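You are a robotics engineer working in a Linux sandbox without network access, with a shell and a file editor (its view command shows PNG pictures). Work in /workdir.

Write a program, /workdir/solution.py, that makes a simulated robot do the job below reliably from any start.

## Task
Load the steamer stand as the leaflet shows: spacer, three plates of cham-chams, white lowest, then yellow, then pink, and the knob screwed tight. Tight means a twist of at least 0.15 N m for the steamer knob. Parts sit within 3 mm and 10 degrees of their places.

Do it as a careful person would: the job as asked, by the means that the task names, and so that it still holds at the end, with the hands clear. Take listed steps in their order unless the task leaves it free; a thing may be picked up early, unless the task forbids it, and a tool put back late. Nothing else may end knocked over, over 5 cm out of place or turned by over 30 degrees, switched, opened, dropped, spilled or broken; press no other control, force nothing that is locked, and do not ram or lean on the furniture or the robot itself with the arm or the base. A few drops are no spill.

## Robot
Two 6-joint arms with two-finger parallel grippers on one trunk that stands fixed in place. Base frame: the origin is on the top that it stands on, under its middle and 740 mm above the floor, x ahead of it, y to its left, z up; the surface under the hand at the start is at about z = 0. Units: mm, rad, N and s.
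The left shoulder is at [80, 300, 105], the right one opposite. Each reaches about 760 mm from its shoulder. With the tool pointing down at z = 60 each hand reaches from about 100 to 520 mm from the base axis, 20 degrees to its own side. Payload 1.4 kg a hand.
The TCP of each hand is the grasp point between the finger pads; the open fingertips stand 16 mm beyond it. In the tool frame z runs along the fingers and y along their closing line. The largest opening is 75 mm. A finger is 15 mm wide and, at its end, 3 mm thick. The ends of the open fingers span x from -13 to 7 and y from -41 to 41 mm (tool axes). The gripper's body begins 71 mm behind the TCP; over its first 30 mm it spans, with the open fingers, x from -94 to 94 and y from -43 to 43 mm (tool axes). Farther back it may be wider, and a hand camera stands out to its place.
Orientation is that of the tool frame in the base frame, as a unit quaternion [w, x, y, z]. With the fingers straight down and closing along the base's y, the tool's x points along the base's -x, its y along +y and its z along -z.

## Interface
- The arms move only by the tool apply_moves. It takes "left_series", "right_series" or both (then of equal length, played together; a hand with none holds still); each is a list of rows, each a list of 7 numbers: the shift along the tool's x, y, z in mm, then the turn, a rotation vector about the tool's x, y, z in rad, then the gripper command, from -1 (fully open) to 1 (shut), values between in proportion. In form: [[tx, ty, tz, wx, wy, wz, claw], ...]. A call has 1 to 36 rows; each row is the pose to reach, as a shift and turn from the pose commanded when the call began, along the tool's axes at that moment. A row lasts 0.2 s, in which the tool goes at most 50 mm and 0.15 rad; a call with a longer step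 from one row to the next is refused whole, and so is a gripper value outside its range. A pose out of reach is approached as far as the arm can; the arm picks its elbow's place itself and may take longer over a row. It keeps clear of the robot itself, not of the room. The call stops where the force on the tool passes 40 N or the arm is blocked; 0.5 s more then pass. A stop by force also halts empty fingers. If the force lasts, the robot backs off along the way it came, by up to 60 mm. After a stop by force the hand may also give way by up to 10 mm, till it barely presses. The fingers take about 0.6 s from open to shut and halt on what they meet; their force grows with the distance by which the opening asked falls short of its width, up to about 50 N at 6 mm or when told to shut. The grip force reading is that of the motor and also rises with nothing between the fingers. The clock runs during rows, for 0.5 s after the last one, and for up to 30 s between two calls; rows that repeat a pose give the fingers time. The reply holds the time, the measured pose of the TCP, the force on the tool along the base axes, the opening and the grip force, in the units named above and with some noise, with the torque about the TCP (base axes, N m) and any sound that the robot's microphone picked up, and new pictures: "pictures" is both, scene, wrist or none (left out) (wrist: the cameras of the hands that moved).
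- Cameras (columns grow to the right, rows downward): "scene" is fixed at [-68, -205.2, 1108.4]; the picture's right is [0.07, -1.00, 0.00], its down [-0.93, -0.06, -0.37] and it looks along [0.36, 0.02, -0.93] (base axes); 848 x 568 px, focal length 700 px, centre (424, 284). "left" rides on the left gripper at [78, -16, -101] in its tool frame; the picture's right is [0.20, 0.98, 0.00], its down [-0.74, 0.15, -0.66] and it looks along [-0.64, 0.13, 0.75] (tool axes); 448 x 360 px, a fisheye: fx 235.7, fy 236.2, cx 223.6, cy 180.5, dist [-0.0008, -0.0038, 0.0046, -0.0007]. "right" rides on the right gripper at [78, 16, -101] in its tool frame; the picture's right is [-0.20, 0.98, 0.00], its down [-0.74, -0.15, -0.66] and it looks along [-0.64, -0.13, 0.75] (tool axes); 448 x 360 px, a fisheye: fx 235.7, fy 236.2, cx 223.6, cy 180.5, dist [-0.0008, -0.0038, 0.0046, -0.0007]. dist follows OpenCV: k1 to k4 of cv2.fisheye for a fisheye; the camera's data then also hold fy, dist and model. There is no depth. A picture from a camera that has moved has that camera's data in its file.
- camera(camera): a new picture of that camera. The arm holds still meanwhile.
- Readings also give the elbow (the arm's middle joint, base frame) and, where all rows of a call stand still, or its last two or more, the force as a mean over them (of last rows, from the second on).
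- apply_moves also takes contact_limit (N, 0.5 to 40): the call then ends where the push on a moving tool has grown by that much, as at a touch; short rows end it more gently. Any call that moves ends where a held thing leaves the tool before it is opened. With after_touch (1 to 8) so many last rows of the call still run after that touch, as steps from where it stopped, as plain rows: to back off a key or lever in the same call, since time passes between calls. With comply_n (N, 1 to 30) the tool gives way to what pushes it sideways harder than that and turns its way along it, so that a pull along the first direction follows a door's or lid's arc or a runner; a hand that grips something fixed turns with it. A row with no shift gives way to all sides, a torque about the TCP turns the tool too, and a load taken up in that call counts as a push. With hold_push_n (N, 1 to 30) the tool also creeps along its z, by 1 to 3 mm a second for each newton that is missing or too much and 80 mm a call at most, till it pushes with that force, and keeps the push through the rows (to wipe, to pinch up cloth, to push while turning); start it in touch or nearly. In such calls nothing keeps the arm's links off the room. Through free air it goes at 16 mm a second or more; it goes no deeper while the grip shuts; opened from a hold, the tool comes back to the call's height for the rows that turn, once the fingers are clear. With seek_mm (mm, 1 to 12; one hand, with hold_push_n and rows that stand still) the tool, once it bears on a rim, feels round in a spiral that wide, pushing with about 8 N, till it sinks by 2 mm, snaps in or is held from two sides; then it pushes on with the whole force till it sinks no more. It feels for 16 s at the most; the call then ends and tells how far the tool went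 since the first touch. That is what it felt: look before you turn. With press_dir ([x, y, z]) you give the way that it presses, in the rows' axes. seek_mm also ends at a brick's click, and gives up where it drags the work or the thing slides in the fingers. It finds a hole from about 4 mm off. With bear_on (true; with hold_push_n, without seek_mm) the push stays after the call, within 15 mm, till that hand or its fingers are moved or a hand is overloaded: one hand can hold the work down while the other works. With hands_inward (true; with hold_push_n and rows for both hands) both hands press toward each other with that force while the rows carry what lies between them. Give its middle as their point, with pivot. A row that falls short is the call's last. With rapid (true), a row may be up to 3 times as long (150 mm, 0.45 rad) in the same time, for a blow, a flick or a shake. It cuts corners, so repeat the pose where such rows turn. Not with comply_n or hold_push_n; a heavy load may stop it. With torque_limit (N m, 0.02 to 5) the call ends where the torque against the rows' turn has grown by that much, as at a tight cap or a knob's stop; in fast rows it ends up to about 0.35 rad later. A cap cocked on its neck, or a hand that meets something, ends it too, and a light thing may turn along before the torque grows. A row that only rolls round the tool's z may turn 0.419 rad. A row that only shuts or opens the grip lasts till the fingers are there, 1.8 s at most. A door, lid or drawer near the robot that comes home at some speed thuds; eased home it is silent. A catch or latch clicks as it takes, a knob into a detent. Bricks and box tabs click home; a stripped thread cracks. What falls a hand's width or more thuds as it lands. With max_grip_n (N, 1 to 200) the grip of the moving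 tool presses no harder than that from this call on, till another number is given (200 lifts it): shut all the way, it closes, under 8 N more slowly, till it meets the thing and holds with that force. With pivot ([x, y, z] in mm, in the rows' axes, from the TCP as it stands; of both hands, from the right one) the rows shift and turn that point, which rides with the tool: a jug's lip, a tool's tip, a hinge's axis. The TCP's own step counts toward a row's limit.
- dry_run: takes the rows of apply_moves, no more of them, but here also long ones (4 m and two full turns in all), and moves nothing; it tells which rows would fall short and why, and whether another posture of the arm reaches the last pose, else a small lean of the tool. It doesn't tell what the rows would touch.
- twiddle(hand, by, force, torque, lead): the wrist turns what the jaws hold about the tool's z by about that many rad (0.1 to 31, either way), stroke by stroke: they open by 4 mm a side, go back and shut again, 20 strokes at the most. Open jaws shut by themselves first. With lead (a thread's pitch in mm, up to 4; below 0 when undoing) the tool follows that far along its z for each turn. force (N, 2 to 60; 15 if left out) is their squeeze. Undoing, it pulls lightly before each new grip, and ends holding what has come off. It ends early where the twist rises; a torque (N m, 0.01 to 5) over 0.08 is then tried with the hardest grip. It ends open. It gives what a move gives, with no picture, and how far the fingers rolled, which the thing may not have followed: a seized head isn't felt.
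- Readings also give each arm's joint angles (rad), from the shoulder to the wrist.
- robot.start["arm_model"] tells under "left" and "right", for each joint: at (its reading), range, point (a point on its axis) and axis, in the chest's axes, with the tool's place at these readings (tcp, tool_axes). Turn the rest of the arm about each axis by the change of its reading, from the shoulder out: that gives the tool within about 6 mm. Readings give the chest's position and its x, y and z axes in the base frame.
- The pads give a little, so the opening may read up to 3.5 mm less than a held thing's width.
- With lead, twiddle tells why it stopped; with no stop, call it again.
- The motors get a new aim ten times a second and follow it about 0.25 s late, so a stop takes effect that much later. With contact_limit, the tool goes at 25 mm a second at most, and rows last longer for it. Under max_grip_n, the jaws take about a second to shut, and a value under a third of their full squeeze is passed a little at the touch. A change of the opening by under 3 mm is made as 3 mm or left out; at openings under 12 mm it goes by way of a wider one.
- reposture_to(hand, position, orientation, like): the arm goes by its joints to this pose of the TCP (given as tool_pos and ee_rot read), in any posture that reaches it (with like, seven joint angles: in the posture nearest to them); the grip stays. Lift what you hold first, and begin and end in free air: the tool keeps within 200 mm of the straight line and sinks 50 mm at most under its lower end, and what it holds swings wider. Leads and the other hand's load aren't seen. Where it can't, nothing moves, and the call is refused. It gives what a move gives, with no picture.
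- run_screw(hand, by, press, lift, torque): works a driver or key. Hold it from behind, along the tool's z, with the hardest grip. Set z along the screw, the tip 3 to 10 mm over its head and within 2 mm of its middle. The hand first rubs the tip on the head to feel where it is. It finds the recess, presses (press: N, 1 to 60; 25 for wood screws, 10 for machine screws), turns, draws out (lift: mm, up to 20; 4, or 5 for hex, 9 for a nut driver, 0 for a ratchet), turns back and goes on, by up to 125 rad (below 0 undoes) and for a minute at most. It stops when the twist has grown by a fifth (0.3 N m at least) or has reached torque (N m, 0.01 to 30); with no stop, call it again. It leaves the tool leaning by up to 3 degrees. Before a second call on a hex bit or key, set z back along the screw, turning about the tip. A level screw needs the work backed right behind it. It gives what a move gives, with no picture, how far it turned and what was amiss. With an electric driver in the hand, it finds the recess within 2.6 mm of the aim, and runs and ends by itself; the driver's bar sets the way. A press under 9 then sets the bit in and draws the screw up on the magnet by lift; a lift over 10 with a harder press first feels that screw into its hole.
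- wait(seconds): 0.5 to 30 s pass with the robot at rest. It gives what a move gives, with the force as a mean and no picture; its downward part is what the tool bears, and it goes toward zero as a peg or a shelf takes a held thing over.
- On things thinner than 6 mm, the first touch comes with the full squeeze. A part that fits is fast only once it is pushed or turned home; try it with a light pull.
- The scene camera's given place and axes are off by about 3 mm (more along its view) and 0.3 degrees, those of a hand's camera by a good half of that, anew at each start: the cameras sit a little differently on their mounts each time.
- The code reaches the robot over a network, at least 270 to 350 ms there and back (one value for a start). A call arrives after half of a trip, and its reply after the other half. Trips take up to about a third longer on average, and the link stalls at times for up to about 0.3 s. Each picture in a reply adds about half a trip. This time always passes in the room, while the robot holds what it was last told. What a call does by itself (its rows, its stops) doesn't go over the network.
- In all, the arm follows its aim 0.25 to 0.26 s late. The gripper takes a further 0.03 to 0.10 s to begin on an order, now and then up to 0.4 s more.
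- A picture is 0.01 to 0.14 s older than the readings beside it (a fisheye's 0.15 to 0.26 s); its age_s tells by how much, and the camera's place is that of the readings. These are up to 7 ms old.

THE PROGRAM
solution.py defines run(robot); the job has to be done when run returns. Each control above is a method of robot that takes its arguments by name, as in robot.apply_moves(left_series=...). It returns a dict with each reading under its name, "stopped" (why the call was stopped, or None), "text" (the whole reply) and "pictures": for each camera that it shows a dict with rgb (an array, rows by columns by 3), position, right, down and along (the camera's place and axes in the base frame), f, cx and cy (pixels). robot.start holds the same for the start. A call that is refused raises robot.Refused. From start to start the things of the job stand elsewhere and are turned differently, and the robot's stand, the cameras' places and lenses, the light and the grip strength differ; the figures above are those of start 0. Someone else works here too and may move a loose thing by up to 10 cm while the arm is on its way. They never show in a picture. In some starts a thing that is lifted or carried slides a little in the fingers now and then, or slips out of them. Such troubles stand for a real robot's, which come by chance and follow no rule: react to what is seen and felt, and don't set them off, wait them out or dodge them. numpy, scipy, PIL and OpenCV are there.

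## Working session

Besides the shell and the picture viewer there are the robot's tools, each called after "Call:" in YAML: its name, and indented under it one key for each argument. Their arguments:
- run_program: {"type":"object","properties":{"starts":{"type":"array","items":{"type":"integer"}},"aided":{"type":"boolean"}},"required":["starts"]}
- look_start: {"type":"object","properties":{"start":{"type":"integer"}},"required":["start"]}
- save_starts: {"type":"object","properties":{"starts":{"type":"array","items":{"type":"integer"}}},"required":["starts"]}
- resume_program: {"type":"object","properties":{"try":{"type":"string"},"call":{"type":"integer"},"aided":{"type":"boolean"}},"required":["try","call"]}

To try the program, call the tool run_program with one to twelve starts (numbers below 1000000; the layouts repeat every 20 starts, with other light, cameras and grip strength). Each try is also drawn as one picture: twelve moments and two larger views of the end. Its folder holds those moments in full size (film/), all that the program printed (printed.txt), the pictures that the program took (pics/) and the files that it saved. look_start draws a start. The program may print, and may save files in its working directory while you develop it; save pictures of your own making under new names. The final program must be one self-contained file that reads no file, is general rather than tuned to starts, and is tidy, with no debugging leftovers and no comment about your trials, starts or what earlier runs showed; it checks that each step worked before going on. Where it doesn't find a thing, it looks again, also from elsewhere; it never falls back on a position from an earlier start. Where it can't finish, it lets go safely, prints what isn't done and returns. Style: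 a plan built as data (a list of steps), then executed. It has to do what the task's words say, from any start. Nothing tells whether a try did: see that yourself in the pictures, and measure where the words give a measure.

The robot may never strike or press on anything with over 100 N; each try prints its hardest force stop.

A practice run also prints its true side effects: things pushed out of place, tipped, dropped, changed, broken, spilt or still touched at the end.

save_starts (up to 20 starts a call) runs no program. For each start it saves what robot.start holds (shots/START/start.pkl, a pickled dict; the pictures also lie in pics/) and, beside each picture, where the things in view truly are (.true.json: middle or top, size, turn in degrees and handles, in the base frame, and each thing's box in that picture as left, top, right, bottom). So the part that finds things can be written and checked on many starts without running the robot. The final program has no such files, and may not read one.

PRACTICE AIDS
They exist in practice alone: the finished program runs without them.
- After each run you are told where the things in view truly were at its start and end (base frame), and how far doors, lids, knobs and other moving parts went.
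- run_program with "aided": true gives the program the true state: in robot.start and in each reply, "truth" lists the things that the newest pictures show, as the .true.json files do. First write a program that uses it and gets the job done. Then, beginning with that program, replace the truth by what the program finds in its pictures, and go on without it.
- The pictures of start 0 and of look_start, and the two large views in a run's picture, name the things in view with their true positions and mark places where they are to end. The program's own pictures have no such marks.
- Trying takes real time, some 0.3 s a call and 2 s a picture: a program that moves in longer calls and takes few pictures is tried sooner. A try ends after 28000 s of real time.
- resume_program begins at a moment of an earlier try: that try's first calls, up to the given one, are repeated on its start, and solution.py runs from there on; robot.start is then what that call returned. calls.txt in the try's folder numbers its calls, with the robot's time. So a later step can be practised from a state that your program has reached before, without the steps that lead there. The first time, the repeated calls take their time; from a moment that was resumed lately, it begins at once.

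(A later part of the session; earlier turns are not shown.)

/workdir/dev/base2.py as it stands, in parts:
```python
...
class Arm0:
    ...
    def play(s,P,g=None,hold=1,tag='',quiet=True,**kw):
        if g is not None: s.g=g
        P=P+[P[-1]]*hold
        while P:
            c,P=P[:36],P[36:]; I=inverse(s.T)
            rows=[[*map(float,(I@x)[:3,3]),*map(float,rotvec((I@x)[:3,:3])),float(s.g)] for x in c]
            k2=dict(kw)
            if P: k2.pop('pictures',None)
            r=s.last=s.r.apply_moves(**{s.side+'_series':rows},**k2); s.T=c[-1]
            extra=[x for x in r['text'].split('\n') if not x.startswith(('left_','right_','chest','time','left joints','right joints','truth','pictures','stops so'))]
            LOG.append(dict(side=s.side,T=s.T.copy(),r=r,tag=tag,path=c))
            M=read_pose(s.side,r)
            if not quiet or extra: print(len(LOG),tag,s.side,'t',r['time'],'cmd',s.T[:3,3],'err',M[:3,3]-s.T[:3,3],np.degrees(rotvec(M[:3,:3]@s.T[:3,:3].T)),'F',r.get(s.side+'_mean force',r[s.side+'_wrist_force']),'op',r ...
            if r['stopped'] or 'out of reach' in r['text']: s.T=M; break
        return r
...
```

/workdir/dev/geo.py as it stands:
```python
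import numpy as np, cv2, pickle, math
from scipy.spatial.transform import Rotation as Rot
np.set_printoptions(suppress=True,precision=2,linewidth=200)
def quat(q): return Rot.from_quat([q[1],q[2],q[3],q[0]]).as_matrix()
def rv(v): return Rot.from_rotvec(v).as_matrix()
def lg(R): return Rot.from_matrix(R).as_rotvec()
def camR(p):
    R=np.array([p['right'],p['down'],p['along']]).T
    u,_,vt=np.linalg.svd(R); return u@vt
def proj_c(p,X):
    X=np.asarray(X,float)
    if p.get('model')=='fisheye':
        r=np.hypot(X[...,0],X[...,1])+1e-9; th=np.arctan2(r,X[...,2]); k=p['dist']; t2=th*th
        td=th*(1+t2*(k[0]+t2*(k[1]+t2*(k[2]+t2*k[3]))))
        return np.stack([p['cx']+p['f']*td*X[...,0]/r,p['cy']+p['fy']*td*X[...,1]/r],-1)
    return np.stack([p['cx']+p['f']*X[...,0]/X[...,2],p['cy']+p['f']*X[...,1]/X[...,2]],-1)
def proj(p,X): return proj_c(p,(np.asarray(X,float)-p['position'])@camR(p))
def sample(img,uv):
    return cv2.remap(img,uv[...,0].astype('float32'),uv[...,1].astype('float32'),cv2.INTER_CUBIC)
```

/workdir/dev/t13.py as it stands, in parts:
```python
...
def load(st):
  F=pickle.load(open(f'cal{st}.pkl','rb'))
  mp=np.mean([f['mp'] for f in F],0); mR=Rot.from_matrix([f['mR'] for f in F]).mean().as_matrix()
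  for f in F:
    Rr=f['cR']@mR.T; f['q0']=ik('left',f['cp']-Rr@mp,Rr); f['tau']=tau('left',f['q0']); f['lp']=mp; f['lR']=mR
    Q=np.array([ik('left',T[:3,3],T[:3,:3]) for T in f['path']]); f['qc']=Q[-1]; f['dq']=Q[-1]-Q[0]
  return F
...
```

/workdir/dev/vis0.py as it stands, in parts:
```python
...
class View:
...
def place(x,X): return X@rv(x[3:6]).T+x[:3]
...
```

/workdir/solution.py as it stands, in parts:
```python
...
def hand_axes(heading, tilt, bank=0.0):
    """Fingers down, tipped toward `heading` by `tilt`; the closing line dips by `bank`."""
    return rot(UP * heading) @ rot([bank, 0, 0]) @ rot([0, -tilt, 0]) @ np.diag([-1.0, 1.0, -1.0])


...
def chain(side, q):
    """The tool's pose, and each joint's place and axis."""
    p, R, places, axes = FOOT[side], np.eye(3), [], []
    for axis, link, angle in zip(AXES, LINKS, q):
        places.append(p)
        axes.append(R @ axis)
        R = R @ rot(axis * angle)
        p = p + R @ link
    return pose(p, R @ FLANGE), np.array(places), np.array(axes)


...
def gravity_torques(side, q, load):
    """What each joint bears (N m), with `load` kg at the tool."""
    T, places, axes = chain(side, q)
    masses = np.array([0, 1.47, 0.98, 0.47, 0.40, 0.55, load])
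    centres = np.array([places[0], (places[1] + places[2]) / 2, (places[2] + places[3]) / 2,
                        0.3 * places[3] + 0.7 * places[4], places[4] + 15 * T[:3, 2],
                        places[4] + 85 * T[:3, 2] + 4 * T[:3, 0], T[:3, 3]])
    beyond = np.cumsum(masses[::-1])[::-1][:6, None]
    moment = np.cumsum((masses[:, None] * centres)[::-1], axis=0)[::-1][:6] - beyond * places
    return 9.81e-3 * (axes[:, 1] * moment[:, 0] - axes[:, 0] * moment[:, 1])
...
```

Call:
run_program:
  starts: [5]
  aided: true

```text
start 5: the program ran to its end; ended at 110 s after 73 calls; force stops 0; side effects: none; picture: runs/007_start5/film.png
truly, at the start (base frame, mm): steamer stand middle [359.0, 69.0, 84.0], turned -86.0 degrees; spacer sleeve middle [338.0, 192.0, 12.0], turned -127.0 degrees; steamer plate middle [229.0, 271.0, 20.0], turned -91.0 degrees; white cham-cham middle [406.0, -46.0, 10.0], turned 8.0 degrees; white cham-cham middle [171.0, 13.0, 10.0], turned 32.0 degrees; white cham-cham middle [300.0, -134.0, 22.0], turned -139.0 degrees; white cham-cham middle [510.0, -155.0, 10.0], turned 104.0 degrees; steamer plate middle [471.0, 510.0, 20.0], turned 52.0 degrees; yellow cham-cham middle [406.0, -145.0, 22.0], turned -19.0 degrees; yellow cham-cham middle [495.0, -241.0, 10.0], turned 93.0 degrees; yellow cham-cham middle [496.0, 38.0, 10.0], turned -105.0 degrees; yellow cham-cham middle [502.0, -89.0, 12.0], turned -12.0 degrees; steamer plate middle [453.0, 276.0, 20.0], turned -89.0 degrees; pink cham-cham middle [310.0, -44.0, 10.0], turned 39.0 degrees; pink cham-cham middle [220.0, -236.0, 10.0], turned 62.0 degrees; pink cham-cham middle [195.0, -105.0, 10.0], turned -90.0 degrees
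truly, at the end (base frame, mm): steamer stand middle [359.0, 69.0, 84.0], turned -86.0 degrees; spacer sleeve middle [338.0, 192.0, 12.0], turned -127.0 degrees; steamer plate middle [229.0, 271.0, 20.0], turned -91.0 degrees; white cham-cham middle [406.0, -46.0, 10.0], turned 8.0 degrees; white cham-cham middle [171.0, 13.0, 10.0], turned 32.0 degrees; white cham-cham middle [300.0, -134.0, 22.0], turned -139.0 degrees; white cham-cham middle [510.0, -155.0, 10.0], turned 104.0 degrees; steamer plate middle [471.0, 510.0, 20.0], turned 52.0 degrees; yellow cham-cham middle [406.0, -145.0, 22.0], turned -19.0 degrees; yellow cham-cham middle [495.0, -241.0, 10.0], turned 93.0 degrees; yellow cham-cham middle [496.0, 38.0, 10.0], turned -105.0 degrees; yellow cham-cham middle [502.0, -89.0, 12.0], turned -12.0 degrees; steamer plate middle [453.0, 276.0, 20.0], turned -89.0 degrees; pink cham-cham middle [310.0, -44.0, 10.0], turned 39.0 degrees; pink cham-cham middle [220.0, -236.0, 10.0], turned 62.0 degrees; pink cham-cham middle [195.0, -105.0, 10.0], turned -90.0 degrees
9 0.64 0.77 0.77 0.71 0.66] [-5.1  4.9 -8.9]
s0.6       49.0 [0.49 0.64 0.72 0.77 0.6  0.66] [-4.5  5.1 -8.4]
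s0.5       50.0 [0.38 0.64 0.72 0.77 0.6  0.55] [-4.3  4.1 -8. ]
s0.4       51.0 [0.38 0.52 0.6  0.54 0.6  0.49] [-3.2  3.7 -7.1]
s0.3       52.0 [0.32 0.52 0.49 0.54 0.6  0.38] [-2.9  3.5 -6.7]
s0.2       53.0 [0.32 0.46 0.49 0.37 0.48 0.38] [-2.6  3.3 -5.8]
s0.0       54.0 [ 0.09  0.12  0.49 -0.03  0.31  0.2 ] [-1.2  1.5 -2.9]
s-0.2      55.0 [-0.31 -0.05  0.2  -0.26  0.31 -0.2 ] [ 0.3 -1.4 -0.8]
s-0.4      55.9 [-0.71 -0.05 -0.03 -0.32  0.37 -0.6 ] [ 1.6 -3.2  1.1]
ring       62.9 [ 0.03  0.06  0.2  -0.03  0.08 -0.02] [-0.1 -0.1 -1.3]
wait       64.7 [ 0.03  0.06  0.2  -0.03  0.08 -0.02] [ 0.  -0.1 -1.3]
ring       71.7 [-0.08 -0.05  0.32 -0.15  0.31 -0.02] [ 0.  -0.1 -1.3]
wait       73.5 [-0.08 -0.05  0.32 -0.15  0.31 -0.02] [ 0.  -0.1 -1.3]
ring       80.5 [-0.2   0.06  0.09  0.08  0.31 -0.14] [-0.2 -0.5 -0.8]
wait       82.3 [-0.2   0.06  0.09  0.08  0.31 -0.14] [-0.3 -0.5 -0.7]
z8         85.3 [-0.08  0.17 -0.02  0.13  0.2  -0.14] [-0.1  0.1 -0.8]
z4         86.5 [-0.08  0.12  0.14  0.02  0.31 -0.14] [-0.1  0.  -1.2]
z2         87.5 [-0.08  0.24 -0.03  0.19  0.31 -0.14] [-0.   0.3 -0.8]
z0         88.5 [-0.08  0.23 -0.2   0.25  0.31 -0.14] [ 0.2  0.2 -0.1]
z-2        89.5 [ 0.03  0.23 -0.19  0.14  0.31 -0.14] [ 0.3  0.5 -0.9]
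z-4        90.5 [-0.08  0.27 -0.12  0.08  0.31 -0.14] [ 0.5  0.3 -0.5]
z-8        91.6 [-0.08  0.35 -0.25  0.19  0.31 -0.14] [ 0.6  0.2 -0.6]
z8         94.6 [-0.08  0.29 -0.13  0.13  0.31 -0.14] [ 0.3  0.2 -1.2]
z4         95.8 [-0.08  0.24 -0.15  0.14  0.31 -0.14] [ 0.1  0.1 -0.8]
z2         96.8 [-0.2   0.12 -0.03  0.08  0.31 -0.14] [-0.2 -0.2 -0.4]
z0         97.8 [-0.08  0.23 -0.03  0.14  0.31 -0.14] [-0.2  0.3 -1.3]
z-2        98.8 [-0.08  0.23 -0.36  0.42  0.31 -0.14] [-0.2 -0.2 -0. ]
z-4        99.8 [-0.2   0.27 -0.41  0.36  0.31 -0.14] [ 0.  -0.5  0.8]
z-8       101.0 [-0.08  0.18 -0.14  0.19  0.31 -0.14] [-0.2  0.1 -0.3]
z8        104.0 [-0.2   0.17 -0.13  0.13  0.31 -0.14] [ 0.3 -0.1 -0.4]
z4        105.2 [-0.08  0.3  -0.15  0.14  0.31 -0.14] [ 0.3 -0.2 -0.8]
z2        106.1 [-0.08  0.35 -0.15  0.08  0.31 -0.14] [ 0.4  0.1 -0.9]
z0        107.1 [ 0.03  0.35 -0.2   0.14  0.31 -0.02] [ 0.5  0.5 -0.7]
z-2       108.1 [-0.2   0.34 -0.08  0.02  0.31 -0.14] [ 0.8 -0.3 -1.5]
z-4       109.1 [ 0.03  0.33 -0.12  0.08  0.31 -0.02] [ 0.6  0.6 -0.9]
z-8       110.3 [ 0.03  0.24 -0.25  0.3   0.2  -0.02] [ 0.   0.6 -0.1]
```

```bash
cd /workdir; head -32 runs/007_start5/printed.txt | cut -c1-120
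```

```text
wait        3.4 [-0.2   0.64 -0.6   0.48  0.08  0.2 ] [ 0.8 -0.6 -0.3]
wait        4.7 [-0.2   0.64 -0.6   0.48  0.08  0.2 ] [ 0.7 -0.6 -0.4]
wait        5.9 [-0.2   0.64 -0.6   0.48  0.08  0.2 ] [ 0.7 -0.6 -0.4]
wait        7.2 [-0.2   0.52 -0.6   0.48  0.08  0.2 ] [ 0.7 -0.5 -0.4]
wait        8.5 [-0.2   0.52 -0.6   0.48  0.08  0.2 ] [ 0.7 -0.5 -0.5]
wait        9.8 [-0.2   0.52 -0.6   0.48  0.08  0.2 ] [ 0.6 -0.5 -0.5]
wait       11.1 [-0.2   0.52 -0.6   0.48  0.08  0.2 ] [ 0.6 -0.5 -0.5]
wait       12.4 [-0.2   0.52 -0.6   0.48  0.08  0.2 ] [ 0.6 -0.5 -0.6]
wait5      18.1 [-0.2   0.52 -0.49  0.48  0.2   0.2 ] [ 0.5 -0.4 -0.7]
from1      20.9 [ 0.21  0.52 -0.09  0.54  0.37  0.38] [-1.2  2.2 -3.3]
wait       22.2 [ 0.21  0.52 -0.09  0.54  0.37  0.38] [-1.1  2.3 -2.8]
wait       23.5 [ 0.21  0.52 -0.09  0.54  0.37  0.38] [-1.   2.3 -2.4]
wait       24.8 [ 0.21  0.46 -0.09  0.54  0.37  0.38] [-1.   2.3 -2.3]
wait       26.1 [ 0.21  0.46 -0.09  0.54  0.37  0.38] [-0.9  2.3 -2.3]
hold       27.3 [ 0.21  0.46 -0.09  0.54  0.37  0.38] [-0.9  2.3 -2.2]
hold       28.5 [ 0.21  0.46 -0.09  0.54  0.37  0.38] [-0.9  2.2 -2.2]
hold       29.7 [ 0.21  0.46 -0.2   0.54  0.37  0.38] [-0.9  2.2 -2.1]
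from-1     32.4 [-0.31 -0.57 -0.03 -0.44 -0.09 -0.43] [ 1.1 -2.2  4.1]
wait       33.7 [-0.2  -0.45  0.09 -0.44 -0.09 -0.2 ] [ 0.7 -1.6  2.5]
wait       35.0 [-0.2  -0.45  0.09 -0.44 -0.09 -0.2 ] [ 0.6 -1.6  2.4]
wait       36.3 [-0.2  -0.45  0.09 -0.44 -0.09 -0.2 ] [ 0.6 -1.6  2.4]
wait       37.6 [-0.2  -0.45  0.09 -0.44 -0.09 -0.2 ] [ 0.6 -1.6  2.3]
hold       38.8 [-0.2  -0.45  0.09 -0.44 -0.09 -0.2 ] [ 0.6 -1.5  2.3]
hold       39.9 [-0.2  -0.45  0.09 -0.44 -0.09 -0.2 ] [ 0.6 -1.5  2.2]
hold       41.1 [-0.2  -0.45  0.09 -0.44 -0.09 -0.2 ] [ 0.5 -1.5  2.2]
s0.1       42.1 [-0.2  -0.34  0.2  -0.26 -0.09 -0.14] [ 0.1 -1.2  1. ]
s0.2       43.1 [ 0.09 -0.17  0.32 -0.03 -0.09  0.2 ] [-0.6  0.1 -0.5]
s0.3       44.1 [ 0.21  0.06  0.37  0.14 -0.09  0.26] [-1.8  1.1 -2.3]
s0.4       45.0 [0.21 0.12 0.37 0.25 0.71 0.26] [-2.1  3.2 -3.3]
s0.6       46.1 [0.32 0.23 0.6  0.37 0.71 0.38] [-3.4  3.8 -4.8]
s0.8       47.0 [0.49 0.52 0.89 0.65 0.71 0.78] [-4.7  4.9 -8.3]
s0.7       48.0 [0.49 0.64 0.77 0.77 0.71 0.66] [-5.1  4.9 -8.9]
```

```bash
cd /workdir/dev; cat > t18.py <<'E'
from geo import *
from PIL import Image
import sys
ims=[]
for s in map(int,sys.argv[1:]):
    p=pickle.load(open(f'../shots/{s}/start.pkl','rb'))['pictures']['scene']
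    k=3.2; xs=np.arange(900,-150,-k); ys=np.arange(1000,-1000,-k); X=np.stack([xs[:,None]+0*ys,ys+0*xs[:,None],0*ys+0*xs[:,None]],-1)
    im=(255*(sample(p['rgb'],proj(p,X))/255.)**.7).astype('uint8'); im[((X-p['position'])@camR(p))[...,2]<10]=0
    for x in (0,540,750): im[int((900-x)/k),::4]=(255,0,0)
    for y in (-600,-300,0,300,600): im[::4,int((1000-y)/k)]=(255,255,0)
    cv2.putText(im,'%d %s'%(s,np.round(p['position']).astype(int)),(5,20),0,.55,(255,255,0),2); ims.append(im)
Image.fromarray(np.vstack([np.hstack(ims[i:i+3]) for i in range(0,len(ims),3)])).save('v/a.png')
E
python3 t18.py 0 4 13 17 18 7 16 19 10 1 12 9
```

```text
(no output)
```

View /workdir/dev/v/a.png

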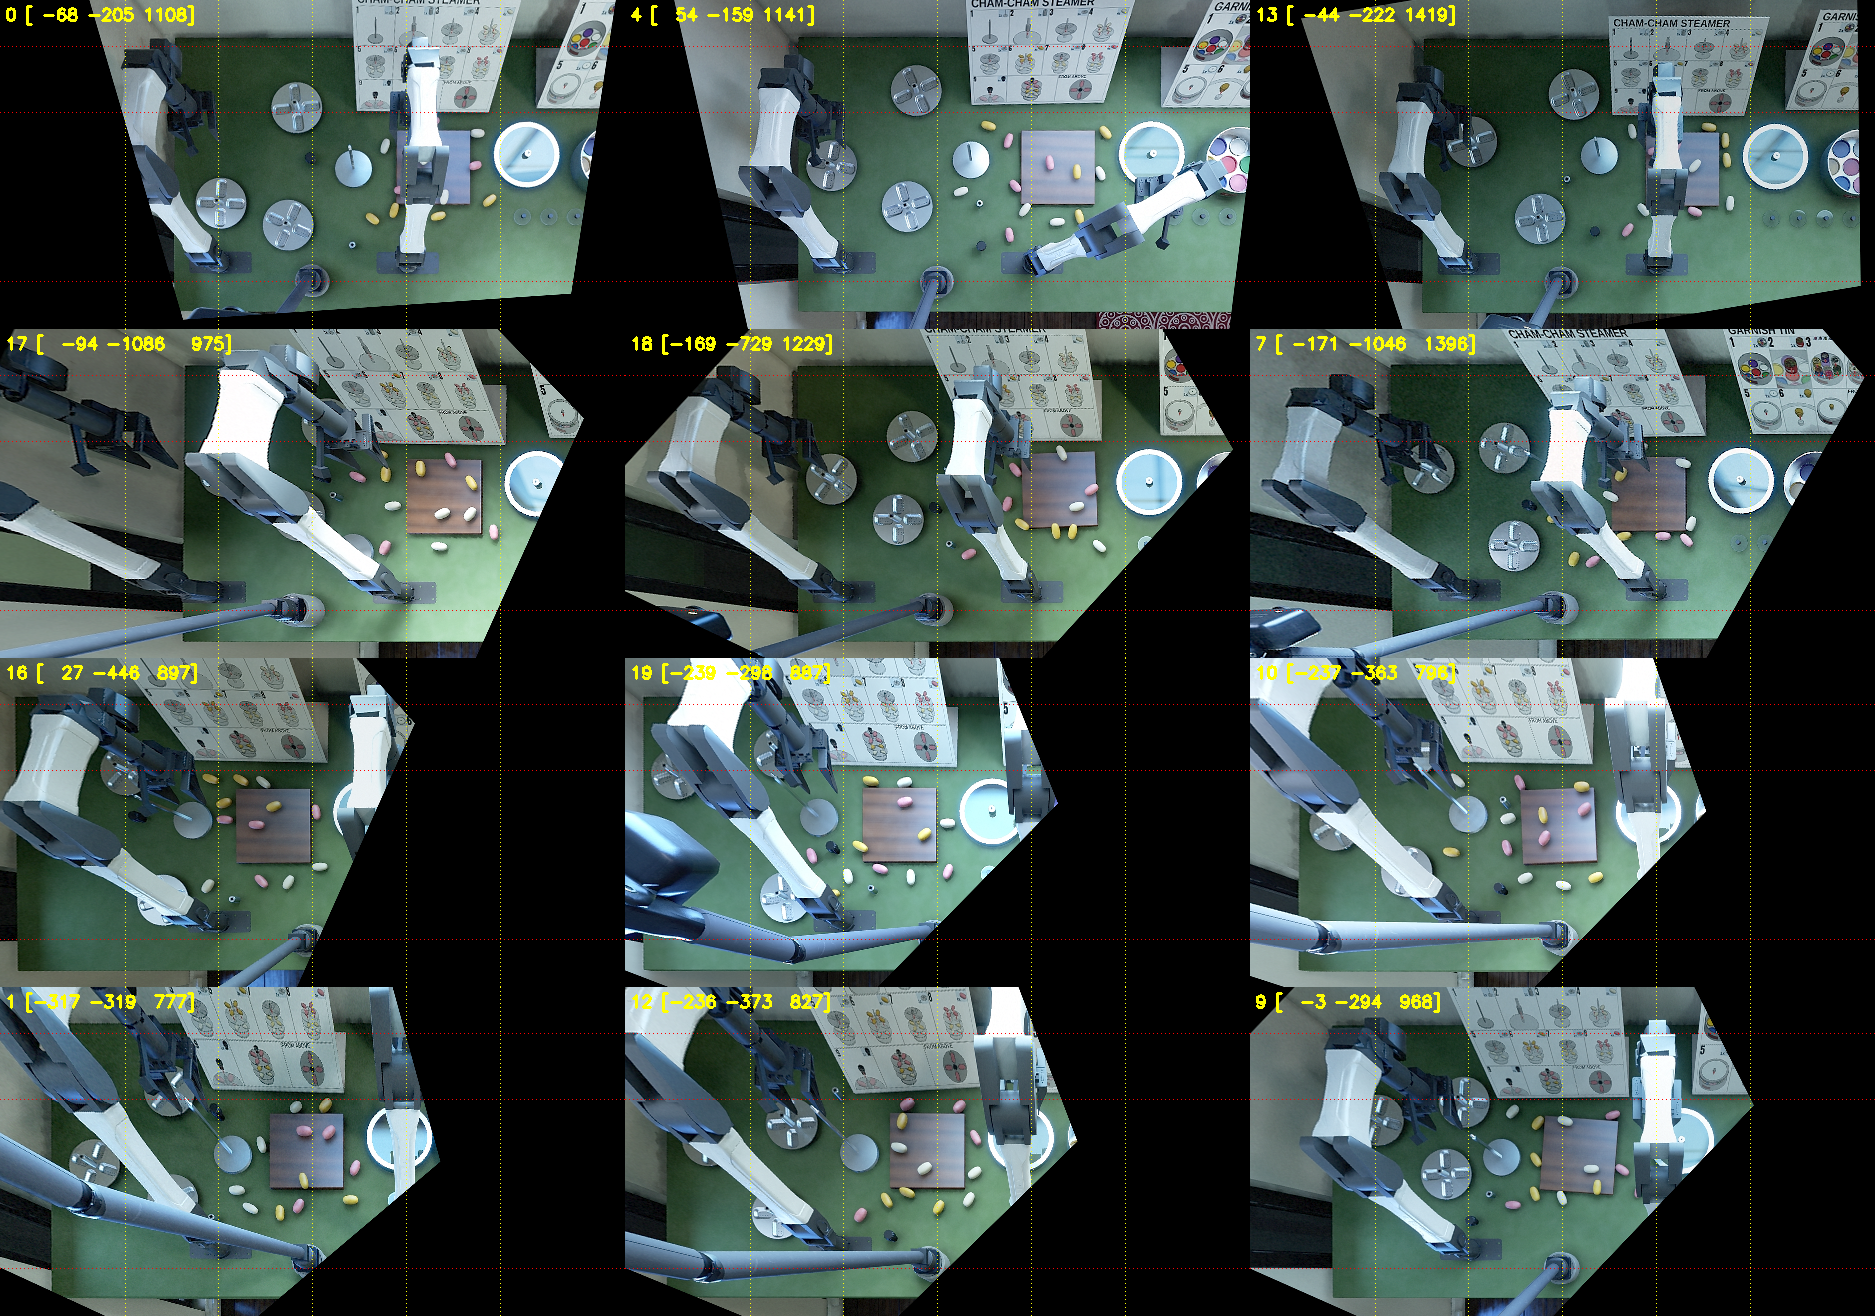

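```bash
cd /workdir
cd dev; cp src/a_kin.py a_kin_old.py; cat > src/a_kin.py <<'E'
import itertools
import math

import cv2
import numpy as np
from scipy import ndimage
from scipy.optimize import least_squares
from scipy.sparse.csgraph import dijkstra
from scipy.spatial.transform import Rotation

rad = np.radians
norm = np.linalg.norm
UP = np.array([0.0, 0.0, 1.0])
QUARTER = math.pi / 2


class Setback(Exception):
    """A step did not work, but may at another attempt."""


class Stuck(Exception):
    """The job cannot be carried on."""


# ---------------------------------------------------------------- poses (most take arrays of them)

def rot(vector):
    return cv2.Rodrigues(np.asarray(vector, float))[0]


def rotvec(matrix):
    return Rotation.from_matrix(matrix).as_rotvec()


def spin(axis, angle):
    R = np.zeros(np.shape(angle) + (3, 3))
    i, j = (axis + 1) % 3, (axis + 2) % 3
    R[..., axis, axis] = 1
    R[..., i, i] = R[..., j, j] = np.cos(angle)
    R[..., j, i] = np.sin(angle)
    R[..., i, j] = -R[..., j, i]
    return R


def pose(position=(0, 0, 0), axes=np.eye(3)):
    T = np.zeros(np.broadcast_shapes(np.shape(position)[:-1], axes.shape[:-2]) + (4, 4))
    T[..., :3, :3], T[..., :3, 3], T[..., 3, 3] = axes, position, 1
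    return T


def inverse(T):
    back = np.swapaxes(T[..., :3, :3], -1, -2)
    return pose(-(back @ T[..., :3, 3:])[..., 0], back)


def carry(T, points):
    return np.asarray(points, float) @ np.swapaxes(T[..., :3, :3], -1, -2) + (
        T[:3, 3] if T.ndim == 2 else T[..., None, :3, 3])


def shifted(T, by):
    return pose(T[..., :3, 3] + by, T[..., :3, :3])


def upright(position, yaw=0.0):
    return pose(position, spin(2, yaw))


def nudged(T, by):
    """T shifted by by[:3] and turned about its own origin by the rotation vector by[3:]."""
    return pose(T[:3, 3] + by[:3], rot(by[3:]) @ T[:3, :3])


def difference(A, B):
    """The nudge that takes B to A."""
    return np.r_[A[:3, 3] - B[:3, 3], rotvec(A[:3, :3] @ B[:3, :3].T)]


def yaw_of(T):
    return math.atan2(T[1, 0], T[0, 0])


def lean_of(T):
    return math.acos(np.clip(T[2, 2], -1, 1))


def wrap(angle, period=2 * math.pi):
    return (angle + period / 2) % period - period / 2


def flat(angle):
    return np.stack([np.cos(angle), np.sin(angle), 0.0 * angle], -1)


def unit(vectors):
    return vectors / (norm(vectors, axis=-1, keepdims=True) + 1e-12)


def gap(a, b):
    return norm(np.asarray(a)[..., :2] - np.asarray(b)[..., :2], axis=-1)


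def grid(*values):
    return np.array(list(itertools.product(*values)), float)


def hand_axes(heading, tilt, bank=0.0):
    """Fingers down, tipped toward `heading` by `tilt`; the closing line dips by `bank`."""
    return spin(2, heading) @ spin(0, bank) @ spin(1, -tilt) @ np.diag([-1.0, 1.0, -1.0])


# ---------------------------------------------------------------- the arm's geometry

FOOT = {"left": np.array([60.0, 300.0, 105.0]), "right": np.array([60.0, -300.0, 105.0])}
LINKS = np.array([[20, 0, 0], [0, 0, 264], [245, 0, 60], [73.9, 0, 0], [0, 0, 0], [166.4, 0, -44]])
AXES = (2, 1, 1, 1, 2, 0)
FLANGE = np.array([[0, 0, 1], [0, 1, 0], [-1, 0, 0]], float)
LOWEST = np.array([-2.5, -1.45, -1.02, -1.5, -1.5, -2.03])
HIGHEST = np.array([2.5, 2.0, 1.40, 1.52, 1.5, 2.03])


def chain(foot, q):
    """The tool's pose, and each joint's place and axis."""
    p, R = np.broadcast_to(foot[:3, 3], q.shape[:-1] + (3,)), foot[:3, :3]
    places, axes = [], []
    for k, (axis, link) in enumerate(zip(AXES, LINKS)):
        R = R @ spin(axis, q[..., k])
        places.append(p)
        axes.append(R[..., axis])
        p = p + R @ link
    return pose(p, R @ FLANGE), np.stack(places, -2), np.stack(axes, -2)


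def joints_for(foot, T):
    """Joint angles with the elbow up; NaN where the arm is too short."""
    T = inverse(foot) @ T
    wrist = T[..., :3, 3] - LINKS[5, 0] * T[..., :3, 2] + LINKS[5, 2] * T[..., :3, 0]
    swing = np.arctan2(wrist[..., 1], wrist[..., 0])
    M = spin(2, -swing) @ T[..., :3, :3] @ FLANGE.T
    pitch = wrap(np.arctan2(-M[..., 2, 0], M[..., 0, 0]) - QUARTER) + QUARTER
    out = np.hypot(wrist[..., 0], wrist[..., 1]) - LINKS[0, 0] - LINKS[3, 0] * np.cos(pitch)
    high = wrist[..., 2] + LINKS[3, 0] * np.sin(pitch)
    upper, fore, span = LINKS[1, 2], norm(LINKS[2]), np.hypot(out, high)
    span = np.where((span > 30) & (span < upper + fore), span, np.nan)
    shoulder = np.arctan2(out, high) - np.arccos((upper**2 + span**2 - fore**2) / (2 * upper * span))
    elbow = (math.pi - np.arccos((upper**2 + fore**2 - span**2) / (2 * upper * fore))
             - math.atan2(LINKS[2, 0], LINKS[2, 2]))
    return np.stack([swing, shoulder, elbow, pitch - shoulder - elbow,
                     np.arcsin(np.clip(M[..., 1, 0], -1, 1)), np.arctan2(-M[..., 1, 2], M[..., 1, 1])], -1)


def gravity_torques(q, load):
    """What each joint bears (N m), with `load` kg at the tool."""
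    T, places, axes = chain(np.eye(4), q)
    masses = np.array([0, 1.47, 0.98, 0.47, 0.40, 0.55, load])
    centres = np.array([places[0], (places[1] + places[2]) / 2, (places[2] + places[3]) / 2,
                        0.3 * places[3] + 0.7 * places[4], places[4] + 15 * T[:3, 2],
                        places[4] + 85 * T[:3, 2] + 4 * T[:3, 0], T[:3, 3]])
    beyond = np.cumsum(masses[::-1])[::-1][:6, None]
    moment = np.cumsum((masses[:, None] * centres)[::-1], axis=0)[::-1][:6] - beyond * places
    return 9.81e-3 * (axes[:, 1] * moment[:, 0] - axes[:, 0] * moment[:, 1])


def hand_spheres(side, opening):
    """The gripper and its camera as spheres (x, y, z, radius) in the tool frame."""
    spheres, outward = [], -1 if side == "left" else 1
    for z in (14.5, 10.5, 5.5, 0, -8, -18, -30, -42):
        r = np.interp(z, (-50, -5, 16), (15, 3.5, 1.4))
        back, front = -6 - 1.27 * (16 - z) + 1.3 * r, 7.5 - r
        spare = np.interp(z, (-40, 5), (4, 0))
        for x in np.linspace(back, front, 2 + int((front - back) / max(1.8 * r, 5))):
            spheres += [(x, sign * (opening / 2 + r), z, r + spare) for sign in (1, -1)]
    spheres += [(x, y, -72, 21) for x in (-78, -55, -31, -8) for y in (-28, 0, 28)]
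    spheres += [(-44, 0, z, 37) for z in (-105, -135, -166)]
    spheres += [(x, outward * 0.13 * (x + 44), -113, 13) for x in (0, 15, 30, 45, 60)]
    return np.array(spheres + [(85, outward * 17, -109, 23)])


def link_spheres(places):
    """The upper arm, forearm and wrist as spheres: their centres and radii."""
    along = np.array([[1, 0.5], [1, 0.75], [1, 1], [2, 0.25], [2, 0.5], [2, 0.75], [2, 1], [3, 0.5]])
    k, share = along[:, 0].astype(int), along[:, 1:]
    return places[..., k, :] * (1 - share) + places[..., k + 1, :] * share, np.full(len(k), 45.0)
E
cat > src/b_room.py <<'E'


# ---------------------------------------------------------------- the things and the room

PLATE_RIM, PLATE_TOP, POCKET_FLOOR, POCKET_OUT, HUB_HEIGHT = 80.0, 10.2, 3.2, 46.0, 40.0
BASE_RIM, BASE_TOP, ROD_HALF, ROD_TOP, STUD_TOP = 60.0, 12.0, 4.0, 152.0, 168.0
SLEEVE_RADIUS, SPACER_HEIGHT, BORE_HALF = 9.0, 24.0, 4.2
KNOB_RADIUS, KNOB_HEIGHT = 16.0, 32.0
SWEET_HALVES = np.array([23.0, 12.0, 10.0])
BOARD_HALF, BOARD_TOP = 118.0, 12.0

# Each kind as cylinders (radius, bottom, top) about its own z; a cham-cham is a capsule about its x.
CYLINDERS = {
    "stand": [(BASE_RIM, 0, 9), (5.7, 0, STUD_TOP)],
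    "plate": [(PLATE_RIM, 0, PLATE_TOP), (SLEEVE_RADIUS, 0, HUB_HEIGHT)],
    "spacer": [(SLEEVE_RADIUS, 0, SPACER_HEIGHT)],
    "knob": [(KNOB_RADIUS, 0, KNOB_HEIGHT)],
}


def outside(across, along):
    """Signed distance from a corner, given the distances from its two sides."""
    return np.hypot(np.maximum(across, 0), np.maximum(along, 0)) + np.minimum(np.maximum(across, along), 0)


class Landmark:
    """A place where a plate or the stand rests for a while; sightings of it calibrate the arms."""

    def __init__(self, T, height):
        self.place, self.height = np.array([T[0, 3], T[1, 3], yaw_of(T)]), height

    @property
    def T(self):
        return upright([*self.place[:2], self.height], self.place[2])


class Thing:
    def __init__(self, kind, T, colour=None):
        self.kind, self.colour, self.T = kind, colour, T
        self.mark = None
        self.fitted = False

    def __str__(self):
        return f"{self.colour} cham-cham" if self.colour else self.kind

    @property
    def at(self):
        return self.T[:3, 3]

    def distance(self, points):
        x, y, z = np.moveaxis(carry(inverse(self.T), points), -1, 0)
        if self.kind == "sweet":
            return np.sqrt(np.maximum(np.abs(x) - 11, 0)**2 + y**2 + (1.15 * z)**2) - 12
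        if self.kind == "board":
            return outside(outside(np.abs(x) - BOARD_HALF, np.abs(y) - BOARD_HALF), z - BOARD_TOP)
        out = np.hypot(x, y)
        return np.min([outside(out - r, np.maximum(low - z, z - high)) for r, low, high in CYLINDERS[self.kind]], 0)

    def spheres(self):
        if self.kind == "sweet":
            return np.array([(x, 0, 0, 11) for x in (-12, 0, 12)], float)
        r, low, high = CYLINDERS[self.kind][-1]
        core = [(0, 0, z, r + 1) for z in np.arange(low + r, high, r)]
        r, low, high = CYLINDERS[self.kind][0]
        disc = [(*(out * flat(a))[:2], high / 2, 7) for out in np.arange(r - 6, 20, -18)
                for a in np.linspace(0, 2 * math.pi, int(out / 2.5), endpoint=False)]
        return np.array(core + disc, float)


class Room:
    """What the arms must keep clear of: the things, the walls, and whatever else is on the table."""

    CELL, CORNER, SHAPE = 5.0, np.array([-150.0, -1000.0]), (200, 420)

    def __init__(self):
        self.things, self.arms = [], []
        self.left_wall, self.back_wall = 420.0, 740.0
        self.heights = np.zeros(self.SHAPE)

    def all(self, kind, colour=None):
        return [t for t in self.things if t.kind == kind and colour in (None, t.colour)]

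    def one(self, kind):
        return next(iter(self.all(kind)), None)

    def cells(self, points):
        index = np.round((points[..., :2] - self.CORNER) / self.CELL).astype(int)
        return tuple(np.clip(index[..., k], 0, self.SHAPE[k] - 1) for k in (0, 1))

    def clearance(self, points, radii, skip=(), floor=0.0):
        """The least gap between each set of spheres and the room."""
        x, y, z = np.moveaxis(points, -1, 0)
        free = np.minimum(z - floor, np.minimum(self.left_wall - y, self.back_wall - x))
        free = np.minimum(free, np.hypot(x, y) - 55)
        ground = self.heights[self.cells(points)]
        free = np.minimum(free, np.where(ground > 0, (z - ground) * np.where(ground > 50, 0.5, 1), 99))
        low, high = points.reshape(-1, 3).min(0), points.reshape(-1, 3).max(0)
        for thing in self.things:
            reach = 80 + {"board": 170, "stand": 170, "plate": 80}.get(thing.kind, 32)
            if thing not in skip and (thing.at > low - reach).all() and (thing.at < high + reach).all():
                free = np.minimum(free, thing.distance(points))
        return (free - radii).min(-1)
E
cat > src/c_arm.py <<'E'


# ---------------------------------------------------------------- an arm

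# How an arm differs from its readings: joint zeros, shift and tilt of its foot, shift and turn of its
# camera, and the flex per N m of the four joints that bear weight. What is usual, and how far it strays.
ZERO, FOOT_SHIFT, FOOT_TILT, EYE_SHIFT, EYE_TURN, FLEX = (
    slice(a, b) for a, b in ((0, 6), (6, 9), (9, 11), (11, 14), (14, 17), (17, 21)))
USUAL = np.r_[np.zeros(6), 0, 0, -2, rad([0, -0.9]), np.zeros(6), rad([0.065, 0.1, 0.3, 0.5])]
STRAY = np.r_[rad([0.7, 0.7, 0.9, 3, 2, 4]), 15, 10, 6, rad([0.3, 0.4]), 1.5, 1.5, 1.5, rad([0.15] * 3),
              rad([0.02, 0.06, 0.12, 0.2])]
SWING_PLAY, WRIST_PLAY, DEAD_BAND = rad(0.125), rad(0.07), rad(0.45)
MASS = {"plate": 0.1, "stand": 0.3}
WIDEST, TRAVEL_FLOOR, TRAVEL_GAP = 75.0, 36.0, 10.0
JOINT_REACH = np.array([400, 350, 300, 200, 170, 110.0])


def camera_of(picture):
    u, _, vt = np.linalg.svd(np.array([picture["right"], picture["down"], picture["along"]], float).T)
    return pose(picture["position"], u @ vt)


def eased(count):
    """Shares of a way that start and end gently."""
    t = np.arange(1, count + 1) / count
    return t - 0.12 * np.sin(2 * math.pi * t)


class Arm:
    """Moves one arm. Poses and joint angles are the true ones, as far as the calibration knows them."""

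    def __init__(self, robot, side, room):
        self.robot, self.side, self.room = robot, side, room
        self.errors, self.trim = USUAL.copy(), np.zeros(6)
        self.held, self.hold = None, None
        self.width, self.squeeze = WIDEST, 200
        self.rng = np.random.default_rng(0)
        self.note(robot.start)
        self.aim, self.swing = self.read, self.motors[0]
        self.first_motors = self.motors
        self.told_eye = inverse(self.read) @ camera_of(robot.start["pictures"][side])

    # -- from readings to the truth and back

    def note(self, reply):
        w, x, y, z = reply[f"{self.side}_ee_rot"]
        self.reply, self.opening = reply, reply[f"{self.side}_opening"]
        self.read = pose(reply[f"{self.side}_tool_pos"], Rotation.from_quat([x, y, z, w]).as_matrix())
        self.motors = joints_for(pose(FOOT[self.side]), self.read)

    @property
    def foot(self):
        return pose(FOOT[self.side] + self.errors[FOOT_SHIFT], rot([*self.errors[FOOT_TILT], 0]))

    @property
    def eye(self):
        return nudged(self.told_eye, np.r_[self.errors[EYE_SHIFT], self.errors[EYE_TURN]])

    @property
    def load(self):
        return MASS.get(self.held.kind, 0.02) if self.held else 0.0

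    @property
    def state(self):
        return self.motors, np.clip(self.swing - self.motors[0], -SWING_PLAY, SWING_PLAY), self.load

    def give(self, q, load):
        """By how much the links lie beyond the motors' readings, and the torques that cause it."""
        torques = gravity_torques(q, load)
        give = self.errors[ZERO].copy()
        give[1:5] += self.errors[FLEX] * torques[1:5]
        give[3:5] += WRIST_PLAY * np.tanh(torques[3:5] / 0.05)
        return give, torques

    def joints(self, motors, slack, load):
        give, torques = self.give(motors + self.errors[ZERO], load)
        return motors + give + np.eye(6)[0] * slack, torques

    @property
    def q(self):
        return self.joints(*self.state)[0]

    @property
    def T(self):
        return chain(self.foot, self.q)[0]

    def reach(self, T):
        return joints_for(self.foot, T)

    def leeway(self, q):
        """How far the joints are from their limits; negative where they can't get there."""
        zero = self.errors[ZERO]
        least = np.minimum(q - LOWEST - np.maximum(zero, 0), HIGHEST + np.minimum(zero + 0.02, zero) - q)
        return np.nan_to_num(np.minimum(least, HIGHEST + 0.03 - q).min(-1), nan=-1.0)

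    # -- keeping clear

    def spheres(self, q, opening, cargo=None):
        T, places, _ = chain(self.foot, q)
        hand = hand_spheres(self.side, opening)
        if cargo:
            shape = cargo[0].spheres()
            hand = np.vstack([hand, np.c_[carry(cargo[1], shape[:, :3]), shape[:, 3]]])
        links, radii = link_spheres(places)
        return np.concatenate([carry(T, hand[:, :3]), links], -2), np.r_[hand[:, 3], radii]

    def clearance(self, q, opening=None, skip=(), floor=0.0, cargo=None):
        """The least gap to the room, the other arm and the arm's own foot; -99 where out of reach."""
        q = np.atleast_2d(q)
        free, valid = np.full(len(q), -99.0), self.leeway(q) > 0
        if not valid.any():
            return free
        points, radii = self.spheres(q[valid], self.opening if opening is None else opening, cargo)
        least = self.room.clearance(points, radii, (*skip, self.held), floor)
        for arm in self.room.arms:
            count = len(radii) - 8 * (arm is self)
            post = outside(gap(points[:, :count], FOOT[arm.side]) - 45, points[:, :count, 2] - 150)
            least = np.minimum(least, (post - radii[:count]).min(-1))
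            if arm is not self:
                theirs, sizes = arm.spheres(arm.q, arm.opening)
                mine, theirs, sizes = radii > 6, theirs[sizes > 12], sizes[sizes > 12] + 15
                apart = norm(points[:, mine, None] - theirs, axis=-1) - radii[mine, None] - sizes
                least = np.minimum(least, apart.min((1, 2)))
        free[valid] = least
        return free

    def travel_clearance(self, q):
        return self.clearance(q, floor=TRAVEL_FLOOR, cargo=self.held and (self.held, self.hold))

    def route(self, goal):
        """Joint angles to pass through on a clear way to the goal (a lazy road map)."""
        start = self.q
        start = np.where(self.leeway(start) > 0, start, self.inside(start))
        ends = self.travel_clearance(np.array([start, goal]))
        for count in (0, 120, 400):
            share = np.clip(self.rng.uniform(-0.8, 1.8, (count, 1)) + self.rng.normal(0, 0.25, (count, 6)), 0, 1)
            lift = self.rng.random((count, 1)) * (self.rng.random((count, 6)) * [1, -0.9, -0.9, 1, 0, 0]
                                                  - [0.5, 0, -0.2, 0.5, 0, 0])
            nodes = self.inside(start + share * (goal - start) + lift * (1 + count / 400))
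            nodes = np.vstack([start, goal, nodes[self.travel_clearance(nodes) > TRAVEL_GAP + 3]])
            lengths = norm((nodes[:, None] - nodes) * JOINT_REACH, axis=-1) + 30
            passed = set()
            for _ in range(300):
                before = dijkstra(lengths, indices=1, return_predecessors=True)[1]
                if before[0] < 0:
                    break
                way = [0]
                while way[-1] != 1:
                    way.append(before[way[-1]])
                for a, b in zip(way, way[1:]):
                    if (a, b) not in passed:
                        t = np.linspace(0, 1, 2 + int(lengths[a, b] / 12))
                        q = nodes[a] + t[:, None] * (nodes[b] - nodes[a])
                        from_ends = norm((q[:, None] - nodes[:2]) * JOINT_REACH, axis=-1)
                        needed = np.minimum((ends - 1.5 + 0.1 * from_ends).min(1), TRAVEL_GAP)
                        if (self.travel_clearance(q) < needed).any():
                            lengths[a, b] = lengths[b, a] = 0
                            break
                        passed.add((a, b))
                else:
                    return nodes[way]
        raise Setback(f"no clear way for the {self.side} arm")

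    def inside(self, q):
        zero = self.errors[ZERO]
        return np.clip(q, LOWEST + np.maximum(zero, 0) + 0.005, HIGHEST + np.minimum(zero, 0.03) - 0.005)

    # -- moving

    def send(self, path, widths=None, **options):
        """Play true joint angles, a row each. Tells whether all of them were reached."""
        motors = np.array([q - self.give(q, self.load)[0] + self.trim for q in path])
        return self.send_aims(list(chain(pose(FOOT[self.side]), motors)[0]), widths, **options)

    def send_aims(self, aims, widths=None, **options):
        widths = np.full(len(aims), self.width) if widths is None else widths
        steps, last = [], self.aim
        for aim, width in zip(aims, widths):
            step = difference(aim, last)
            count = 1 + int(max(norm(step[:3]) / 48, norm(step[3:]) / 0.145))
            steps += [(nudged(last, step * (k + 1) / count), width) for k in range(count)]
            last = aim
        for first in range(0, len(steps), 36):
            part, back = steps[first:first + 36], inverse(self.aim)
            rows = [[*difference(back @ aim, np.eye(4)).tolist(), float(1 - 2 * width / WIDEST)] for aim, width in part]
            reply = self.robot.apply_moves(**{f"{self.side}_series": rows}, max_grip_n=self.squeeze, **options)
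            self.note(reply)
            self.aim, self.width = part[-1]
            cut_short = reply["stopped"] or "out of reach" in reply["text"]
            if cut_short:
                self.aim, self.trim = self.read, np.zeros(6)
            else:
                for swing in joints_for(pose(FOOT[self.side]), np.array([aim for aim, _ in part]))[:, 0]:
                    self.swing = np.clip(self.swing, swing - SWING_PLAY - DEAD_BAND, swing + SWING_PLAY + DEAD_BAND)
            self.swing = self.motors[0] + self.state[1]
            if cut_short:
                return False
        return True

    def travel(self, T, pace=1.0):
        goal = self.reach(T)
        if self.leeway(goal) < 0:
            raise Setback(f"a pose is out of the {self.side} arm's reach")
        way, path = self.route(goal), []
        for a, b in zip(way, way[1:]):
            tools = chain(self.foot, a + np.linspace(0, 1, 9)[:, None] * (b - a))[0]
            steps = np.abs([[norm(d[:3]) / 27, norm(d[3:]) / 0.082] for d in map(difference, tools[1:], tools)])
            path += list(a + eased(2 + int(8 * steps.max() / pace))[:, None] * (b - a))
        self.trim = np.zeros(6)
        if not self.send(path):
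            raise Setback(f"the {self.side} arm was held up on its way")

    def line(self, start, end, step):
        change = difference(end, start)
        count = 1 + int(max(norm(change[:3]), norm(change[3:]) * 150) / step)
        return self.reach(np.array([nudged(start, change * share) for share in eased(count)]))

    def slide(self, T, step=8.0, start=None, **options):
        """Go straight to T, by about `step` mm a row."""
        path = self.line(self.T if start is None else start, T, step)
        if np.isnan(path).any():
            raise Setback(f"a straight move is out of the {self.side} arm's reach")
        return self.send(path, **options)

    def settle(self, T, within=0.5, tries=6):
        """Trim the command until the hand is truly at T. Returns the shift that is left."""
        goal = self.reach(T)
        for attempt in range(tries + 1):
            miss = difference(T, self.T)
            if attempt == tries or np.isnan(goal).any() or norm(miss * [1, 1, 0.5, 40, 40, 25]) < within * 1.15:
                break
            self.trim = np.clip(self.trim + 0.9 * (goal - self.q), -0.03, 0.03)
            self.send([goal])
        return miss[:3]

    def grip(self, width, squeeze=None, rows=2):
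        """Set the opening (mm); with 0 the fingers shut on what is there with `squeeze` N."""
        self.squeeze = squeeze or self.squeeze
        self.send_aims([self.aim] * rows, [width] * rows)
        return self.opening

    def look(self):
        self.send_aims([self.aim], pictures="wrist")
        picture = self.reply["pictures"][self.side]
        axes = camera_of(picture)[:3, :3] @ self.told_eye[:3, :3].T
        self.motors = joints_for(pose(FOOT[self.side]), pose(self.read[:3, 3], axes))
        return View(picture, self)


# ---------------------------------------------------------------- calibration

class Calibration:
    """Fits both arms' errors and the landmarks' places to all sightings so far."""

    def __init__(self, arms):
        self.arms, self.sightings = arms, []

    def add(self, view, mark, T, spread):
        """`view` showed the landmark at T, with that covariance."""
        spread = spread + np.diag(np.r_[0.3, 0.3, 0.3, rad([0.15, 0.15, 0.15])]**2)
        self.sightings.append((view.arm, view.state, mark, inverse(view.T) @ T,
                               np.linalg.cholesky(np.linalg.inv(spread)).T))

    @staticmethod
    def slopes(arm, state, seen=None):
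        """Where a pose in the arm's camera (else its tool) lies, and how that changes with each error."""
        q, torques = arm.joints(*state)
        tool, places, axes = chain(arm.foot, q)
        T = tool if seen is None else tool @ arm.eye @ seen

        def turning(about, point):
            return np.c_[np.cross(about, T[:3, 3] - point), about].T

        J = np.zeros((6, len(USUAL)))
        J[:, ZERO] = turning(axes, places)
        J[:, FLEX] = J[:, 1:5] * torques[1:5]
        J[:3, FOOT_SHIFT] = np.eye(3)
        J[:, FOOT_TILT] = turning(np.eye(3)[:2], places[0])
        if seen is not None:
            J[:3, EYE_SHIFT] = tool[:3, :3]
            J[:, EYE_TURN] = turning(tool[:3, :3].T, (tool @ arm.eye)[:3, 3])
        return T, J

    def priors(self, arm):
        """Errors are near the usual, and small in the tool's place where the arm began."""
        T, J = self.slopes(arm, (arm.first_motors, 0.0, 0.0))
        off = T[:3, 3] - chain(pose(FOOT[arm.side]), arm.first_motors)[0][:3, 3]
        return np.r_[(arm.errors - USUAL) / STRAY, off / 2.5], np.vstack([np.diag(1 / STRAY), J[:3] / 2.5])

    def solve(self, rounds=3):
        marks = list(dict.fromkeys(sighting[2] for sighting in self.sightings))
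        n = len(USUAL)
        column = {arm: np.arange(n) + n * k for k, arm in enumerate(self.arms)}
        column |= {mark: np.arange(3) + n * len(self.arms) + 3 * k for k, mark in enumerate(marks)}
        size = n * len(self.arms) + 3 * len(marks)
        for done in range(rounds):
            blocks = [(*self.priors(arm), column[arm]) for arm in self.arms]
            for arm, state, mark, seen, weight in self.sightings:
                T, J = self.slopes(arm, state, seen)
                T = T @ upright((0, 0, 0), -QUARTER * round((yaw_of(T) - mark.place[2]) / QUARTER))
                miss = weight @ difference(T, mark.T)
                trust = 1 / math.sqrt(1 + (norm(miss) / (4 if done else 30))**2)
                blocks.append((trust * miss, trust * weight @ np.c_[J, -np.eye(6)[:, [0, 1, 5]]],
                               np.r_[column[arm], column[mark]]))
            normal, pull = 1e-6 * np.eye(size), np.zeros(size)
            for miss, J, columns in blocks:
                normal[np.ix_(columns, columns)] += J.T @ J
                pull[columns] -= J.T @ miss
            step = np.linalg.solve(normal, pull)
            for arm in self.arms:
                arm.errors += step[column[arm]]
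            for mark in marks:
                mark.place += step[column[mark]]
E
```

```text
(no output)
```

```bash
cd /workdir/dev; cat > t19.py <<'E'
from vis0 import *
from PIL import Image
rows=[]
for st,c in ((6,(331,65,175)),(5,(359,69,-86))):
  for v in pickle.load(open(f'sv{st}.pkl','rb'))[:5]:
    C=np.array([c[0],c[1],0.]); a0=math.atan2(*(v.p-C)[1::-1]); a=a0+np.radians(np.arange(-90,270,.25)); z=np.arange(20,-10,-.25)
    X=C+60*np.stack([np.cos(a),np.sin(a),0*a],-1)[None]+z[:,None,None]*np.array([0,0,1.])
    im=(255*(sample(v.rgb,v.proj(X))/255.)**.8).astype('uint8')
    for h in (0,5,10): im[int((20-h)*4),::12]=(255,0,0)
    rows.append(im)
Image.fromarray(np.vstack(rows)).save('v/a.png')
E
python3 t19.py
```

```text
(no output)
```

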